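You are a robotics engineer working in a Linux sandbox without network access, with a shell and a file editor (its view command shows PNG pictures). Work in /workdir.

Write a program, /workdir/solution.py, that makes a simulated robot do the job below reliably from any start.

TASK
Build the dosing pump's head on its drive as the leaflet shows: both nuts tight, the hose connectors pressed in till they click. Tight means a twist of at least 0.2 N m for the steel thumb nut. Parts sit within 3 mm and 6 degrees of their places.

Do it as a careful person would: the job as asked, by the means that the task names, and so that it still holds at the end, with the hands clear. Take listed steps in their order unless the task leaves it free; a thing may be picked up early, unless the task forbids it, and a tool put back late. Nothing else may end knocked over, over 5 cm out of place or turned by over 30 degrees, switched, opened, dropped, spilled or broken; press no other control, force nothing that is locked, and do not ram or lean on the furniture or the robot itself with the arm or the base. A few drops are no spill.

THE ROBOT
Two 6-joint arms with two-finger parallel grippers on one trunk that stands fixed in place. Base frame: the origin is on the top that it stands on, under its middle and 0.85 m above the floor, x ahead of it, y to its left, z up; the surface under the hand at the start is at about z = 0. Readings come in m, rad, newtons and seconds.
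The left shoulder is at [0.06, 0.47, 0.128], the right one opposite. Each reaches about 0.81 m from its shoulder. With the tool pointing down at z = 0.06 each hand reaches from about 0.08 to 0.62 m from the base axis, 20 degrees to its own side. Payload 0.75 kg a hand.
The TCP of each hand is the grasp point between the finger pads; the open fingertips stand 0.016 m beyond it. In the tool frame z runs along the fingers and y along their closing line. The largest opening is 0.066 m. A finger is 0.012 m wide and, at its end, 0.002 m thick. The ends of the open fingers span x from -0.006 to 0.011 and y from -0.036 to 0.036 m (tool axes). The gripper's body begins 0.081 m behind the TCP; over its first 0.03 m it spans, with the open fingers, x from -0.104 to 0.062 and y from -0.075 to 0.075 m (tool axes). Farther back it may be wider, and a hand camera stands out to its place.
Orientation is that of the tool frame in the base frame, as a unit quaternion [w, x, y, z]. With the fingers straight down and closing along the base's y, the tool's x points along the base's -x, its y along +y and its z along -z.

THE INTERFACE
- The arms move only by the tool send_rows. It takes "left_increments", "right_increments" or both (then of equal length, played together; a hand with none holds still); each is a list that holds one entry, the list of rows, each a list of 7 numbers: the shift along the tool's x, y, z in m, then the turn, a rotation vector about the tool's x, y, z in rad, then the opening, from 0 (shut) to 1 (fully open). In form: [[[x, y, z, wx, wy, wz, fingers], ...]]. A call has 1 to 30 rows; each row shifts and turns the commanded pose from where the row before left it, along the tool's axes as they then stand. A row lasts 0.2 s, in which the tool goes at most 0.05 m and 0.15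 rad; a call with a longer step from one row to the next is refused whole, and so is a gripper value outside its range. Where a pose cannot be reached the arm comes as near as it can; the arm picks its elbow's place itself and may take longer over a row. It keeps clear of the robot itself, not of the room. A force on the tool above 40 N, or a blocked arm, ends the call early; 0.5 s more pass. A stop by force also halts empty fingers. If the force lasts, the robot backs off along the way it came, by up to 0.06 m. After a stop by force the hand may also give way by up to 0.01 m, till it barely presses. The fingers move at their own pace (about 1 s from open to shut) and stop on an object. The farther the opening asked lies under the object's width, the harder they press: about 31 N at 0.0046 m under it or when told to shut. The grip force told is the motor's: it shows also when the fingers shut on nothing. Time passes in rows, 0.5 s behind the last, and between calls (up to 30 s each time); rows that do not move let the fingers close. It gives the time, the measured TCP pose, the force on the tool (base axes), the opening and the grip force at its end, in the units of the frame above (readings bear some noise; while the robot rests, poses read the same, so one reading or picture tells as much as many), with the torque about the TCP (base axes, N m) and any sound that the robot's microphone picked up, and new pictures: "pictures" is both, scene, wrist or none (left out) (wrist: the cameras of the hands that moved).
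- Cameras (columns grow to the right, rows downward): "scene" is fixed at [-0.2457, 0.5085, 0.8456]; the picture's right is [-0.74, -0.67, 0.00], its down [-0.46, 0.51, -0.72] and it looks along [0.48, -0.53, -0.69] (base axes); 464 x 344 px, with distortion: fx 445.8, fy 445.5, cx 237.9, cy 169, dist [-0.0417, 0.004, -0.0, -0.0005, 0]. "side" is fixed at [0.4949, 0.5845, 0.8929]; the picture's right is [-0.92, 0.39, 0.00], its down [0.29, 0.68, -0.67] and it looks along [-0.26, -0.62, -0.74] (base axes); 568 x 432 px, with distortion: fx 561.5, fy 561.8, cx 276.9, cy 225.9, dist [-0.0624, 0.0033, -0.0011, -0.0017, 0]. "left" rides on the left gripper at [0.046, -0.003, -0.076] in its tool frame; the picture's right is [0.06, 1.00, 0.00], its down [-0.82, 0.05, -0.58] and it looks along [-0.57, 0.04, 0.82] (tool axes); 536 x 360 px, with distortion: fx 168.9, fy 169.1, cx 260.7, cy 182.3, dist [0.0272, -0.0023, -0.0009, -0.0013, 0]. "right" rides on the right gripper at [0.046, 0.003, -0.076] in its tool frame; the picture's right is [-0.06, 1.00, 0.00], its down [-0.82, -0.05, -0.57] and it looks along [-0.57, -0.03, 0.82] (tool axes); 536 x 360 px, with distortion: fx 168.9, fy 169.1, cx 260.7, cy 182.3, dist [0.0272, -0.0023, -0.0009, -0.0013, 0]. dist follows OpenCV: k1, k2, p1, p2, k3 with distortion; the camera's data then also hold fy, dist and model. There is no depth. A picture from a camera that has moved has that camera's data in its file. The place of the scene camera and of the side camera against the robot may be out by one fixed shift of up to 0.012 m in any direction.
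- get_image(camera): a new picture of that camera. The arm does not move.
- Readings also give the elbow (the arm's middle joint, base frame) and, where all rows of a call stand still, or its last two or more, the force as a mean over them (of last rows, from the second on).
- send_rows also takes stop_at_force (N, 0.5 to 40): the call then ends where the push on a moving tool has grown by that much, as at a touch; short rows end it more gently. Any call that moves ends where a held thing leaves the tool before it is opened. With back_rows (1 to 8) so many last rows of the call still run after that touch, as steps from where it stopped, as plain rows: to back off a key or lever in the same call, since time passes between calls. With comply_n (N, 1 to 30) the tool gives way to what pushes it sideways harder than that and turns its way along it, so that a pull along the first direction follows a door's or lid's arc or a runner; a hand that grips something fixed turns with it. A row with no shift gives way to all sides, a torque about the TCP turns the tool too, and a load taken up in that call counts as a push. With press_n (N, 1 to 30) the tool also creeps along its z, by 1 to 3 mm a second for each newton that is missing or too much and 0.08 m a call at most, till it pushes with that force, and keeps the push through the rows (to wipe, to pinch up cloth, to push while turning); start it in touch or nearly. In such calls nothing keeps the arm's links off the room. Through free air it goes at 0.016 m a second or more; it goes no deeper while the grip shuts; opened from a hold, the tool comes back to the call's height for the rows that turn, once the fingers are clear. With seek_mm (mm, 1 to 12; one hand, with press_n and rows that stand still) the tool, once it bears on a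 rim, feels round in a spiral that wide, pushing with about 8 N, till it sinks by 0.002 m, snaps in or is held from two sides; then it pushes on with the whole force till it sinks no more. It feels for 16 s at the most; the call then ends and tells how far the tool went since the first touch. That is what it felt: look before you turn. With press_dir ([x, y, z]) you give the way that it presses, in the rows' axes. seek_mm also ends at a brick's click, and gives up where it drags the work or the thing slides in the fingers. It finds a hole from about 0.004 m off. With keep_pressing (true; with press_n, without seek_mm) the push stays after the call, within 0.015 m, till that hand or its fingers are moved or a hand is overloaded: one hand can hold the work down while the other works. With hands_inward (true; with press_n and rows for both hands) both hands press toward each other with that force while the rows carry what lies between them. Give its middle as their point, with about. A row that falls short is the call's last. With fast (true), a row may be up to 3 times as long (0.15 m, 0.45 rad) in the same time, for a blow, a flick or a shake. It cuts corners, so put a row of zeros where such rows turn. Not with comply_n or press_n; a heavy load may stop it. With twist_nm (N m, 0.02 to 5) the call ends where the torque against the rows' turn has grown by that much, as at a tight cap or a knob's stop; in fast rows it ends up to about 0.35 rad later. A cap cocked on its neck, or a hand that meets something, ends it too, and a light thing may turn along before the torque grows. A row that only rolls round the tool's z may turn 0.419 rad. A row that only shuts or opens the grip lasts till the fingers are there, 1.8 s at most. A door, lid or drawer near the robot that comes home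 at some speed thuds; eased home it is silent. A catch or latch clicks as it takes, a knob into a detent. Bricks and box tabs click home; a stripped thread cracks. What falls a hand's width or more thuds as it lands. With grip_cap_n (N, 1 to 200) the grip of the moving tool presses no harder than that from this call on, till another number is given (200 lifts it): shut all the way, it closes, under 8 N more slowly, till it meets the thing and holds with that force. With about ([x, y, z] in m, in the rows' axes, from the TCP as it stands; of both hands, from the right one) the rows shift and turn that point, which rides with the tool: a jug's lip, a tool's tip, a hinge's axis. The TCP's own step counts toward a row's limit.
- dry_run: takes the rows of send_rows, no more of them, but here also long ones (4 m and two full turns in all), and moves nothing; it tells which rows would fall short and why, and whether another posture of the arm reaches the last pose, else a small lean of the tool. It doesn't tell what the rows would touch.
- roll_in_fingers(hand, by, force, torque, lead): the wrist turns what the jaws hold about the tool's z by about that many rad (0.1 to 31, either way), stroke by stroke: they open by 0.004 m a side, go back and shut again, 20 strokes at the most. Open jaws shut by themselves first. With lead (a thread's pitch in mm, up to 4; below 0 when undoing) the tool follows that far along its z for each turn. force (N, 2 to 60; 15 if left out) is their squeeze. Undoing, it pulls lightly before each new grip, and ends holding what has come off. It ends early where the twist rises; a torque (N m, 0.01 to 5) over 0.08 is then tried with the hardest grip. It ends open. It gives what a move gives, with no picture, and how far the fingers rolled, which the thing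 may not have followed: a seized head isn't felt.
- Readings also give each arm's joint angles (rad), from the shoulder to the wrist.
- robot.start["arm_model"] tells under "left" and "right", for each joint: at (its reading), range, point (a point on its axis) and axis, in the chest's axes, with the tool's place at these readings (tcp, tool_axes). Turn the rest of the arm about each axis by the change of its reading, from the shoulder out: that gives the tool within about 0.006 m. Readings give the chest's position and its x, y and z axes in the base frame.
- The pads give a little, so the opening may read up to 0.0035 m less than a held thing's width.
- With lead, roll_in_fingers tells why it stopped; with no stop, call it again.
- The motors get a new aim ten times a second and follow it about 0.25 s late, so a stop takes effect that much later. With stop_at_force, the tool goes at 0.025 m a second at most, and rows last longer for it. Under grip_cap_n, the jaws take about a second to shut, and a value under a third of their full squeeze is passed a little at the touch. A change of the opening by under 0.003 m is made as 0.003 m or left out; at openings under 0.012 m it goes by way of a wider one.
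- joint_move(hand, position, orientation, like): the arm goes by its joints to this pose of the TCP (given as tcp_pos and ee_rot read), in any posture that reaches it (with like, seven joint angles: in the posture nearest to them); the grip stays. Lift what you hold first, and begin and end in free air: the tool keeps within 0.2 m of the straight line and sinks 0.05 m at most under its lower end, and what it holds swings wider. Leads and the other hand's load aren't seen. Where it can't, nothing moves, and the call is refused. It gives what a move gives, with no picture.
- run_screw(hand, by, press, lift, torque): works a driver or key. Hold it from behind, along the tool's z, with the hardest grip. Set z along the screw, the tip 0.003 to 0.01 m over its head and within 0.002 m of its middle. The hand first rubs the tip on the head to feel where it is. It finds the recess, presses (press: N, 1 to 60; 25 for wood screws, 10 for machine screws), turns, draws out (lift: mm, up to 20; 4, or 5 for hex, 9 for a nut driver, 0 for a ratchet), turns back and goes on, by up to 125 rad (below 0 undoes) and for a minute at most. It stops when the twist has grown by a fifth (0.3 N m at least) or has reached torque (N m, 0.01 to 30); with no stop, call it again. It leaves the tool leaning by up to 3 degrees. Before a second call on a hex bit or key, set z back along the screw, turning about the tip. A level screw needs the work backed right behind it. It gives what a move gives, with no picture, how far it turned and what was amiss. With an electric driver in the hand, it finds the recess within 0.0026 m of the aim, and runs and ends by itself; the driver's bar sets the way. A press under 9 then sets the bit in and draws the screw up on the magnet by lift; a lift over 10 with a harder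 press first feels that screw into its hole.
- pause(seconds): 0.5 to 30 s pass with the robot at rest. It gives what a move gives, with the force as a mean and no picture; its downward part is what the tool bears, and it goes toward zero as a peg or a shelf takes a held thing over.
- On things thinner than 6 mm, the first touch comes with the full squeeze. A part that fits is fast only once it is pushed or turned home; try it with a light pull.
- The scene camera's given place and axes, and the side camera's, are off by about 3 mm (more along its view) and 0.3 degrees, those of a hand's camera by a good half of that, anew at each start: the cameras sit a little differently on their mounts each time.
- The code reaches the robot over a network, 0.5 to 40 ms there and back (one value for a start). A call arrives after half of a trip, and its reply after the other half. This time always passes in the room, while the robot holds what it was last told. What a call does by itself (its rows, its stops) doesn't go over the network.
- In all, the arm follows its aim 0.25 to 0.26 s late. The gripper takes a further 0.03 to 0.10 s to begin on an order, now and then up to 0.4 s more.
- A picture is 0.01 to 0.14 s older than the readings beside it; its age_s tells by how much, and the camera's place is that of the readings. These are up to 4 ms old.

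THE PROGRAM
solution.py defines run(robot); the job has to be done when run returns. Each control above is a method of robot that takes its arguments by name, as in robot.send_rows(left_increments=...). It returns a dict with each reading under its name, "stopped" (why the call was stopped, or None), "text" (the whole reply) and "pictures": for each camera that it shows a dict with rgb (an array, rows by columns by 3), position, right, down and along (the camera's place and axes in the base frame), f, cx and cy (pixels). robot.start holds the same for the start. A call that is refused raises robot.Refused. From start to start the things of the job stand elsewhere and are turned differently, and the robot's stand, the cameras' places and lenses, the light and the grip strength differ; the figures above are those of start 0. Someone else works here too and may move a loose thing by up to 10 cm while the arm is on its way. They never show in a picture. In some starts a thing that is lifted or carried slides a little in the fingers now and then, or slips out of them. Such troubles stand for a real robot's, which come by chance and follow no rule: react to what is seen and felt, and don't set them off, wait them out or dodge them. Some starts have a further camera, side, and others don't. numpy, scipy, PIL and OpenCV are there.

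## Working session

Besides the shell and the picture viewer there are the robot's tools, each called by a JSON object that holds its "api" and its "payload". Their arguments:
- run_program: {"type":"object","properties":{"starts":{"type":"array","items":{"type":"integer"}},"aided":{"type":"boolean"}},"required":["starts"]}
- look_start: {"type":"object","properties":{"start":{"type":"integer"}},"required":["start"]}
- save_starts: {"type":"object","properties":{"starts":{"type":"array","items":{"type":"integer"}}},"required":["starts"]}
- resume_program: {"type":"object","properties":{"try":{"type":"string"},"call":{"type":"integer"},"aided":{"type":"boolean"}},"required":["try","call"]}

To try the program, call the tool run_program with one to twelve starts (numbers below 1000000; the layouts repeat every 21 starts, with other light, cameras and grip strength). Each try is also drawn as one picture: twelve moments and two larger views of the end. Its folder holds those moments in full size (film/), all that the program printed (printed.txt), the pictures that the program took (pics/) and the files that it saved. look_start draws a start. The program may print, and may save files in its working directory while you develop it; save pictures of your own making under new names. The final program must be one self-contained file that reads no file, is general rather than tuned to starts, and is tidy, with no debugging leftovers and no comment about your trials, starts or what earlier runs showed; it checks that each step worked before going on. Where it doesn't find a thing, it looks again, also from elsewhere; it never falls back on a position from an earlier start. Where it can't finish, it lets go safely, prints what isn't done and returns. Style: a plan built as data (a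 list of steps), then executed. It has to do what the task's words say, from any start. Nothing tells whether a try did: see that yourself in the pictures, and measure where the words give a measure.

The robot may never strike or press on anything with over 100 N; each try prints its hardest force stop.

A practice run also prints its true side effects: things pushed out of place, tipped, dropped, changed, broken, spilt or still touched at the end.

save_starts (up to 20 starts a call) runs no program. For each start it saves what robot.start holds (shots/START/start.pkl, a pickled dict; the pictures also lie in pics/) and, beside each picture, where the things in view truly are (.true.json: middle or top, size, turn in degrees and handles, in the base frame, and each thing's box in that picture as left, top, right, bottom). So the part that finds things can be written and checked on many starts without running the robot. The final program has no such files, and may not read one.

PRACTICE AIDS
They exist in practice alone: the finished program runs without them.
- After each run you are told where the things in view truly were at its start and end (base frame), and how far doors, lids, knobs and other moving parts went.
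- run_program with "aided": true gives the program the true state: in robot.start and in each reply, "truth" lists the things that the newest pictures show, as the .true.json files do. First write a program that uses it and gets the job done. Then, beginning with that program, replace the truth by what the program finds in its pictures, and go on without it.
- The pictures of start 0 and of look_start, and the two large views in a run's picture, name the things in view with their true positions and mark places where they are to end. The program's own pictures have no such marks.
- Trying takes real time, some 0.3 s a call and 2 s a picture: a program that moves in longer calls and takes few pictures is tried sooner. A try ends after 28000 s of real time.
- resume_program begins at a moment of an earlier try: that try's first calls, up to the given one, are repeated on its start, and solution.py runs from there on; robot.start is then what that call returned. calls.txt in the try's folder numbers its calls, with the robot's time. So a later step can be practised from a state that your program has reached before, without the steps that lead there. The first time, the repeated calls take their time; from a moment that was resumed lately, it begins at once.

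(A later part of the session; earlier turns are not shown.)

```bash
cd /workdir && wc -l s/*.py
```

```text
   96 s/10_geo.py
  289 s/20_shape.py
  144 s/30_vision.py
  201 s/40_calib.py
  166 s/50_arm.py
  311 s/60_plan.py
  173 s/65_find.py
  489 s/70_job.py
 1869 total
```

```bash
cd /workdir && cat s/70_job.py
```

```text
# ---------------------------------------------------------------------------------- the plan

@dataclass(frozen=True)
class Step:
    name: str
    action: str             # 'fit', 'tighten' or 'press'
    kind: str
    place: tuple            # of the part's origin when the step is done
    yaws: tuple = ANY_YAW   # that the part may have there, in degrees
    depth: float = 0.0      # as for a seat
    drop: float = 0.0
    lean: float = STEEPEST
    on_rotor: bool = False  # whether the place turns with the rotor


QUARTERS = (0, 90, 180, 270)
PLAN = [
    Step('rotor on the shaft', 'fit', 'rotor', (0, 0, 75.4), QUARTERS, depth=38, on_rotor=True),
    *(Step(f'roller {n} on its pin', 'fit', 'roller', (*pin, 88.3), depth=25.2, drop=14, lean=32 * DEG, on_rotor=True)
      for n, pin in enumerate(PINS, 1)),
    Step('disc on the pins', 'fit', 'disc', (0, 0, 101.2), QUARTERS, depth=12.2, on_rotor=True),
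    Step('cassette on the studs', 'fit', 'cassette', (0, 0, DRIVE_TOP), (0,), depth=56),
    Step('cover on the studs', 'fit', 'cover', (0, 0, 109), (0, 180), depth=17),
    *(step for n, stud in enumerate(STUDS, 1) for step in (
        Step(f'nut {n} on its stud', 'fit', 'nut', (*stud, 129.3), depth=4.7, lean=17 * DEG),
        Step(f'nut {n} tight', 'tighten', 'nut', (*stud, 122.7)))),
    *(Step(f'connector {n} pressed in', 'press', 'connector', (*port, 117), depth=10, lean=8 * DEG)
      for n, port in enumerate(PORTS, 1)),
]

# Where each hand looks over the table from: x, y and the tool's pitch in degrees.
SURVEY = {'left': [(20, 195, 0), (105, 215, 0), (-80, 195, 0), (-165, 230, -20)],
          'right': [(20, -175, 0), (-90, -25, 0), (90, -15, 0), (110, -160, 0), (90, -300, 0), (-30, -320, 0),
                    (-90, -200, 0), (-175, -220, -25)]}
PARKED = {'left': pose((330, 440, 270), facing(0)), 'right': pose((330, -440, 270), facing(0))}     # base frame

# Where a part is aimed beside the seat's middle, tap by tap, until it goes in.
AIMS = [(0, 0), (0, 0), (.6, 0), (-.6, 0), (0, .6), (0, -.6), (0, 0), (.8, .8), (-.8, -.8), (.8, -.8), (-.8, .8), (0, 0)]
# How a part may have slid in the fingers: along the tool's x and z, and turned about its y.
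SLIPS = [(0, 0, 0), (0, 4, 0), (0, 8, 0), (4, 2, 0), (-4, 2, 0), (0, 1, .25), (0, 1, -.25)]
# Turns of a part after which it looks much the same from afar.
LOOKALIKES = {'nut': [OTHER_END], 'connector': [OTHER_END],
              **dict.fromkeys(('rotor', 'disc'), [pose(R=turn(yaw * DEG * Z)) for yaw in (-22, 22, 45)])}
SEEN = .45          # a part whose fit scores this much is taken to be there
TIGHT = .3          # the twist in N m to which a nut is tightened
STROKE = 2.85       # how far the wrist rolls either way
SETBACKS = 12       # how often steps may fail before the job is given up


@dataclass
class Load:
    """A part in the fingers."""
    arm: Arm
    part: Part
    handle: Handle
    hold: np.ndarray        # the part's pose in the tool frame
    source: np.ndarray      # the tool's pose when it was gripped


class Job:
    def __init__(self, robot):
        self.robot = robot
        self.calibration = Calibration(robot.start)
        self.arms = {hand: Arm(robot, hand, self.calibration) for hand in HANDS}
        self.leaflet = pose((140, 50, 0), LEANING_BACK)     # until it has been seen
        self.loose, self.refuted, self.done = [], [], []
        self.rotor_yaw, self.load = 0.0, None
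        self.surveys, self.surveyed, self.unchecked = 0, False, []

    # What is where

    @property
    def to_do(self):
        return [step for step in PLAN if step not in self.done]

    def home(self, step):
        return pose(R=turn(self.rotor_yaw * step.on_rotor * Z)) @ pose(step.place)

    def mounted(self, on_rotor=(False, True)):
        last = {(step.kind, step.place[:2]): step for step in self.done if step.on_rotor in on_rotor}
        return [(SHAPES[step.kind], self.home(step)) for step in last.values()]

    @property
    def head(self):
        return Group([(DRIVE, np.eye(4))] + self.mounted([False]))

    def seat(self, step):
        holder = Group(self.mounted([True])) if step.on_rotor and self.done else self.head
        return Seat(turned_poses(step.kind, self.home(step), step.yaws), step.depth, step.drop, step.lean, holder)

    def bodies(self, but=None):
        room = [(ROOM, self.calibration.base), (TABLE, np.eye(4)), (LEAFLET, self.leaflet)]
        return room + self.blockers(but)

    def blockers(self, but=None):
        return STATION.bodies + self.mounted() + [part.body for part in self.loose if part is not but]

    # Seeing

    def locate(self, shot, learn=True):
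        landmarks = Group(STATION.bodies + self.mounted())
        blockers = [part.body for part in self.loose]
        return self.calibration.locate(shot, landmarks, blockers, bool(self.load), learn and not self.load)

    def look(self, arm, holder=None):
        """A view from the hand's camera; with a holder, places in it count from where that really is."""
        if self.load:
            self.load.part.T = arm.tool @ self.load.hold
        view = self.locate(arm.shoot())
        if holder:
            fit = fit_shape(holder, np.eye(4), [view], spread([1.5, 1.5, .3], [.002, .002, .03]), (4, 2.5, 1.5),
                            self.blockers(), (-95, -257, BLOCK_TOP) if holder is BLOCK else DRIVE_TOP * Z)
            view.note = f'holder {fit.score:.2f}/{fit.count} {fit.T[:3, 3].round(1)} {heading(fit.T[:3, 0]) / DEG:.1f}'  #D
            if fit.score > SEEN and fit.count > 20:
                view.anchor(fit.T)
        return view

    def set_up(self):
        """Finds the station, and each camera's true place on its hand."""
        for camera in ('scene', 'side', 'scene'):
            if camera in self.robot.start['pictures']:
                fit = find_station(self.robot.get_image(camera=camera)['pictures'][camera])
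                if fit.score > SEEN:
                    break
        else:
            raise Failed('the drive is nowhere to be seen')
        self.calibration.set_station(fit.T[:3, 3], heading(fit.T[:3, 0]))
        self.unchecked = [hand for hand in HANDS
                          if not self.calibration.check_mount(hand, self.robot.start['pictures'][hand])]
        dbg('station', fit.score, fit.T[:3, 3], self.unchecked)  #D

    def survey(self):
        """Looks over the whole table, each time from other angles, and finds the parts that are still needed."""
        shots, yaw = [], (0, .3, -.3)[self.surveys % 3]
        self.surveys += 1
        for hand, places in SURVEY.items():
            arm = self.arms[hand]
            for x, y, pitch in places:
                goal = pose((x, y, 200), facing(yaw, pitch * DEG))
                if arm.solve(goal) is not None:
                    self.travel(arm, goal, FULL_OPENING)
                    shots.append(arm.shoot())
                    if hand in self.unchecked and self.calibration.check_mount(hand, shots[-1].picture):
                        self.unchecked.remove(hand)
                    self.locate(shots[-1])
        views = [self.locate(shot, learn=False) for shot in shots]
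        dbg('survey', *[view.score for view in views], self.unchecked)  #D
        views = [view for view in views if view.located]
        leaflet = find_leaflet(views[::2])
        dbg('leaflet', leaflet.score, leaflet.count, leaflet.T[:3, 3])  #D
        if leaflet.score > SEEN:
            self.leaflet = leaflet.T
        self.loose = []
        step = self.to_do[0]
        if step.action != 'tighten' and (part := self.on_seat(step.kind, self.seat(step), views)):
            if self.is_home(part, step):
                self.done.append(step)
            else:
                self.loose.append(part)
        wanted = [step.kind for step in self.to_do if step.action != 'tighten'][len(self.loose):]
        self.loose += find_parts(views, wanted, WORK_AREA, self.blockers() + [(LEAFLET, self.leaflet)], self.refuted)
        self.surveyed = True
        truth(self)  #D

    def on_seat(self, kind, seat, views):
        """The part that sits on the seat, whether all the way down or not; or None."""
        views = sorted(views, key=lambda view: length(view.eye - seat.poses[0][:3, 3]))[:3]
        fits = [fit_shape(SHAPES[kind], shifted(seat.poses[0], z * Z), views, spread([.8, .8, 3], [.02, .02, .05]),
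                          (4, 2.5, 1.5), self.blockers()) for z in np.arange(0, seat.depth + 1, 5)]
        fit = max(fits, key=lambda fit: fit.score)
        dbg('on seat', kind, *[f'{f.score:.2f}/{f.count}@{f.T[2, 3]:.1f}' for f in fits], fit.T[:3, 3], angle(fit.T[:3, 2], Z) / DEG)  #D
        if fit.score > SEEN and length((fit.T - seat.poses[0])[:2, 3]) < 2.5:
            return Part(kind, fit.T)

    def is_home(self, part, step):
        return part.place[2] - step.place[2] < 2.2 and part.tilt < 5 * DEG

    def follow_rotor(self, view):
        """The rotor has some play on its shaft: notes how it is turned."""
        fit = fit_shape(Group(self.mounted([True])), np.eye(4), [view], spread([.5, .5, .3], [.002, .002, .05]),
                        (4, 2.5, 1.5), self.blockers(), DRIVE_TOP * Z)
        if fit.score > SEEN:
            self.rotor_yaw += heading(fit.T[:3, 0])
        dbg('rotor', fit.score, fit.count, self.rotor_yaw / DEG)  #D

    def refit(self, part, view, play):
        """Fits a loose part anew, given play mm of doubt about its place; tells whether it was seen."""
        starts = [part.T] + [part.T @ other for other in LOOKALIKES.get(part.kind, ()) if play > 2]
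        tilt = .04 if part.tilt > .05 else .015
        fit = max((fit_shape(part.shape, T, [view], spread([play, play, .6], [tilt, tilt, play / 30]),
                             [r for r in (10, 6) if r < 3 * play] + [4, 2.5, 1.5], self.blockers(part))
                   for T in starts), key=lambda fit: fit.score)
        dbg('   refit', view.score, f'{fit.score:.2f}/{fit.count}', twist_to(part.T, fit.T)[:3], twist_to(part.T, fit.T)[3:] / DEG)  #D
        if fit.score > SEEN:
            part.T = fit.T
        return fit.score > SEEN

    def see_load(self, holder=None):
        """Finds where the held part is now; it may have slid in the fingers."""
        arm, part, handle = self.load.arm, self.load.part, self.load.handle
        if arm.opening < handle.width - 4:
            raise Failed(f'the {part.kind} slipped out of the fingers')
        view = self.look(arm, holder)
        axes, centre = np.kron(np.eye(2), view.tool[:3, :3]), np.array(handle.centre, float)
        start, blockers = view.tool @ self.load.hold, self.blockers(part)

        def fit_within(prior, x=0, z=0, pitch=0):
            guess = nudged(start @ pose(centre), axes @ [x, 0, z, 0, pitch, 0]) @ pose(-centre)
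            return fit_shape(part.shape, start, [view], axes @ prior @ axes.T, (5, 3, 2, 1.5), blockers, centre, guess)

        fit = fit_within(spread([1.2, .5, .8], [.03, .05, .04]))
        slid = max((fit_within(spread([5, .7, 6], [.05, .3, .06]), *slip) for slip in SLIPS), key=lambda fit: fit.score)
        e = twist_to(self.load.hold, inverse(view.tool) @ fit.T); e2 = twist_to(self.load.hold, inverse(view.tool) @ slid.T)  #D
        dbg('   load', view.score, getattr(view, 'note', ''), f'fit {fit.score:.2f}/{fit.count}', e[:3], e[3:] / DEG, f'slid {slid.score:.2f}', e2[:3], round(e2[4] / DEG), 'at', fit.T[:3, 3], true_of(self, part, fit.T))  #D
        if slid.score > max(fit.score + .08, SEEN):
            fit, self.load.hold = slid, inverse(view.tool) @ slid.T
        if fit.score < .3:
            raise Failed(f'the {part.kind} does not lie in the fingers as it should')
        part.T = fit.T

    # Moving

    def travel(self, arm, goal, opening=None, then=None):
        """Takes the tool to the goal through free air, with the other arm out of the way."""
        self.park(*(other for other in self.arms.values() if other is not arm))
        self._travel(arm, goal, opening, then)

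    def _travel(self, arm, goal, opening=None, then=None):
        q = arm.solve(goal, margin=.03)
        if q is None:
            raise Failed('a pose is out of reach')
        held = self.load.part if self.load and self.load.arm is arm else None
        load = apply(self.load.hold, held.shape.skin) if held else np.zeros((0, 3))
        path = plan_travel(arm, q, max(arm.opening, opening or 0), self.bodies(held), load)
        arm.follow(path + ([] if then is None else arm.line(then, 15, q)), opening)

    def park(self, *arms):
        for arm in arms:
            goal = self.calibration.base @ PARKED[arm.hand]
            if length((goal - arm.tool)[:3, 3]) > 40:
                self._travel(arm, goal)

    def tool_for(self, goal):
        """The pose of the tool that gives the held part the goal pose; a round part may stay turned as it is."""
        part = self.load.part
        if part.kind in ROUND:
            goal = pose(goal[:3, 3], swing(part.T[:3, 2], goal[:3, 2]) @ part.T[:3, :3])
        return goal @ inverse(part.T) @ self.load.arm.tool

    def take(self, part, transfer):
        """Grips the part and lifts it. Returns False, with empty fingers, if it turns out to lie otherwise."""
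        arm, handle, expected = transfer.arm, transfer.handle, part.T
        grip = part.T @ transfer.grip
        self.travel(arm, shifted(grip, -APPROACH * grip[:3, 2]), handle.opening)
        view = self.look(arm)
        if not self.refit(part, view, 4):
            self.search_near(part, view)
            return False
        if part.kind in ROUND:
            part.T = pose(part.place, swing(expected[:3, 2], part.T[:3, 2]) @ expected[:3, :3])
        change = twist_to(expected, part.T)
        if length(change[:3]) > 8 or length(change[3:]) > 15 * DEG:
            return False
        for correction in range(4):
            arm.go(nudged(arm.tool, twist_to(view.tool, part.T @ transfer.grip)), 15)
            view, expected = self.look(arm), part.T
            if not self.refit(part, view, 1) and correction == 0:
                dbg('   not seen at the grip')  #D
            miss = twist_to(view.tool, part.T @ transfer.grip)
            dbg('   grip miss', miss[:3], miss[3:] / DEG, 'vis-read', twist_to(arm.tool, view.tool)[:3], true_of(self, part, part.T))  #D
            if length(miss[:3]) < 1.6:
                break
        arm.set_fingers(0)
        dbg('   gripped', arm.opening, arm.reading('grasp_force'))  #D
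        if abs(arm.opening + 1 - handle.width) > 2.5:
            arm.set_fingers(handle.opening)
            self.refuted.append(part)
            raise Failed(f'the fingers did not close on the {part.kind}')
        hold = inverse(view.tool) @ part.T
        hold[1, 3] -= apply(hold, np.array(handle.centre, float))[1]        # the fingers centre what they grip
        self.load = Load(arm, part, handle, hold, arm.tool)
        above_drive = abs(part.place[:2]).max() < 70 and part.place[2] > 60
        arm.go(shifted(arm.tool, (max(STUD_TOP + 12 - part.place[2], 30) if above_drive else 30) * Z), 15)
        self.see_load()
        return True

    def search_near(self, part, view):
        """Looks round the place where the part was expected."""
        self.refuted.append(Part(part.kind, part.T))
        area = part.place[:2] - 110, part.place[:2] + 110
        fixed = self.blockers(part) + [(LEAFLET, self.leaflet)]
        found = find_parts([view], [part.kind], area, fixed, [], least=.6)
        if not found:
            raise Failed(f'the {part.kind} is not where it was')
        part.T = found[0].T

    def line_up(self, goal, holder):
        """Brings the held part to the goal pose in free air."""
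        for _ in range(3):
            self.load.arm.go(self.tool_for(goal), 10)
            self.see_load(holder)
            miss = twist_to(self.load.arm.tool, self.tool_for(goal))
            if length((goal - self.load.part.T)[:2, 3]) < .8 and length(miss[3:]) < 1.5 * DEG:
                break

    def lower(self, goal, holder, speed):
        """Lets the held part down toward the goal, and tells how far above it the part stays."""
        self.load.arm.go(self.tool_for(goal), speed, touching=True)
        self.see_load(holder)
        return self.load.part.place[2] - goal[2, 3]

    def enter(self, transfer):
        """Carries the held part over its seat and taps until it goes in."""
        seat, goal = transfer.seat, transfer.goal
        over = shifted(goal, (seat.depth + HOVER) * Z) @ transfer.grip
        self.travel(transfer.arm, over, then=shifted(over, (12 - HOVER) * Z))
        self.see_load(seat.holder)
        for aim in AIMS:
            mouth = shifted(goal, (*aim, seat.depth))
            self.line_up(shifted(mouth, 4 * Z), seat.holder)
            if not seat.depth:
                return
            sunk = 7 - self.lower(shifted(mouth, -7 * Z), seat.holder, 4)
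            dbg('   tap', aim, 'sunk', sunk, 'off', (self.load.part.T - goal)[:2, 3], transfer.arm.reading('force'))  #D
            if sunk > min(3, seat.depth / 2) and length((self.load.part.T - goal)[:2, 3]) < 2.5:
                return
            transfer.arm.go(shifted(transfer.arm.tool, 9 * Z), 10)
            self.see_load(seat.holder)
        raise Failed(f'the {self.load.part.kind} does not go onto its seat')

    def let_down(self, transfer):
        """Lets the held part down the rest of its way."""
        seat = transfer.seat
        for beyond in (0, 2, 5, 8):
            if self.lower(shifted(transfer.goal, (seat.drop - beyond) * Z), seat.holder, 10) - beyond < 1.5:
                return
        raise Failed(f'the {self.load.part.kind} sticks on its way down')

    def press_home(self, transfer):
        """Presses the held connector down, harder and harder, until it clicks."""
        arm, part, correction = transfer.arm, self.load.part, np.zeros(3)
        for force in (6, 12, 17, 21, 24, 27, 30, 33):
            arm.press(self.tool_for(pose(np.r_[transfer.goal[:2, 3], part.place[2]] + correction)), force)
            heard = arm.reply['text']
            self.see_load(transfer.seat.holder)
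            dbg('   press', force, extra(arm.reply), arm.reading('force'))  #D
            correction[:2] -= .6 * (part.T - transfer.goal)[:2, 3]
            if 'snap' in heard or 'click' in heard:
                return
        if part.place[2] > transfer.goal[2, 3] + 1:
            raise Failed('the connector does not click')

    def let_go(self):
        """Takes the push off the held part, opens the fingers and draws them up."""
        arm = self.load.arm
        arm.press(arm.tool, 0)
        arm.set_fingers(self.load.handle.opening)
        self.load = None
        arm.go(shifted(arm.tool, 40 * Z), 15)

    # The steps

    def mount(self, step):
        """Takes a part of the step's kind to its seat, by way of stops if one grip won't do."""
        for _ in range(8):
            seat = self.seat(step)
            part, route = self.choose(step.kind, seat)
            transfer = route[0]
            dbg('== route', step.name, part.place, [(t.arm.hand, round(t.cost, 1), t.goal[:3, 3].round().tolist(), round(angle((t.goal @ t.grip)[:3, 2], -Z) / DEG)) for t in route])  #D
            if not self.take(part, transfer):
                continue
            self.enter(transfer)
            if transfer.seat is seat and step.action == 'press':
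                self.press_home(transfer)
            else:
                self.let_down(transfer)
            self.let_go()
            view = self.look(transfer.arm, self.head if transfer.seat is seat else transfer.seat.holder)
            if transfer.seat is seat:
                self.loose.remove(part)
                found = self.on_seat(step.kind, seat, [view])
                if not (found and self.is_home(found, step)):
                    raise Failed(f'the {step.kind} does not sit in its place')
                self.done.append(step)
                if step.on_rotor:
                    self.follow_rotor(view)
                return
            part.T = pose(np.r_[part.place[:2], transfer.goal[2, 3]], swing(part.T[:3, 2], transfer.goal[:3, 2]) @ part.T[:3, :3])
            self.refit(part, view, 2)
        raise Failed(f'the {step.kind} could not be brought to its seat')

    def choose(self, kind, seat):
        """The loose part of this kind that is easiest to bring to the seat, with its route."""
        best = None, None
        for part in sorted((part for part in self.loose if part.kind == kind), key=lambda part: abs(np.sin(part.tilt))):
            route = Planner(self.arms.values(), self.bodies(part)).route(part, seat)
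            if route_cost(route) < route_cost(best[1]):
                best = part, route
            if route_cost(route) < EASY + HANDLING:
                break
        if not best[0]:
            raise Failed(f'no {kind} was found that a hand can bring to its seat')
        return best

    def tighten(self, step):
        """Screws a nut down stroke by stroke, until it takes the full twist."""
        arm, holder = self.arms['right'], self.seat(step).holder
        over = pose((*step.place[:2], step.place[2] + 14.8), facing(0))
        start = arm.rolled(over, -STROKE)
        self.travel(arm, shifted(start, APPROACH * Z), HANDLES['nut'].opening, then=shifted(start, 12 * Z))
        for stroke in range(12):
            view = self.look(arm, holder)
            for _ in range(3):
                arm.go(nudged(arm.tool, twist_to(view.tool, start)), 10)
                view = self.look(arm, holder)
                dbg('   centre', view.score, view.note, (view.tool - start)[:3, 3])  #D
                if length((view.tool - start)[:3, 3]) < 1.6:
                    break
            arm.set_fingers(0)
            if abs(arm.opening + 1 - HANDLES['nut'].width) > 2.5:
                self.done.pop()
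                arm.set_fingers(HANDLES['nut'].opening)
                raise Failed('the nut is not on its stud')
            arm.roll(STROKE - arm.spin, .4, twist_nm=.17)
            dbg('   stroke', stroke, arm.spin, arm.opening, arm.reading('wrist_torque'), arm.reading('force'), extra(arm.reply))  #D
            twist = self.wring(arm) if arm.reply['stopped'] else 0
            arm.roll(0, .4)
            arm.set_fingers(HANDLES['nut'].opening)
            if twist >= TIGHT:
                arm.go(shifted(arm.tool, 40 * Z), 15)
                self.done.pop()
                found = self.on_seat('nut', self.seat(step), [self.look(arm, holder)])
                self.done += [PLAN[PLAN.index(step) - 1], step]
                return
            arm.roll(-STROKE - arm.spin, .4)
        raise Failed('the nut does not get tight')

    def wring(self, arm):
        """Turns the gripped nut on in small steps, and tells the twist that it holds against them."""
        twists = [0.0]
        while min(twists[-2:]) < TIGHT and len(twists) < 16 and arm.spin < STROKE:
            arm.roll(.085, .04)
            twists.append(-np.array(arm.reading('wrist_torque')) @ arm.tool[:3, 2])
        dbg('   wring', *twists, arm.spin, arm.lag[5])  #D
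        return min(twists[-2:])

    def recover(self):
        """After a setback: puts back what is held and draws the hands up."""
        for arm in self.arms.values():
            if self.load and self.load.arm is arm and arm.opening > 4:
                arm.go(shifted(arm.tool, 60 * Z), 15)
                self.travel(arm, shifted(self.load.source, APPROACH * Z), then=shifted(self.load.source, 2 * Z))
                self.let_go()
            elif arm.tool[2, 3] < 190:
                arm.set_fingers(max(arm.opening, 20))
                arm.go(shifted(arm.tool, 45 * Z), 15)
        self.load = None

    def work(self):
        self.set_up()
        setbacks = 0
        while self.to_do:
            step = self.to_do[0]
            try:
                if self.surveyed:
                    (self.tighten if step.action == 'tighten' else self.mount)(step)
                    print('done:', step.name)
                else:
                    self.survey()
                checkpoint(self)  #D
            except Failed as setback:
                print('setback:', setback)
                setbacks, self.surveyed = setbacks + 1, False
                self.recover()
                if setbacks > SETBACKS:
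                    raise


def run(robot):
    job = Job(robot)
    try:
        job.work()
    except Failed as reason:
        print('given up:', reason)
    for step in job.to_do:
        print('not done:', step.name)
    job.park(*job.arms.values())
```

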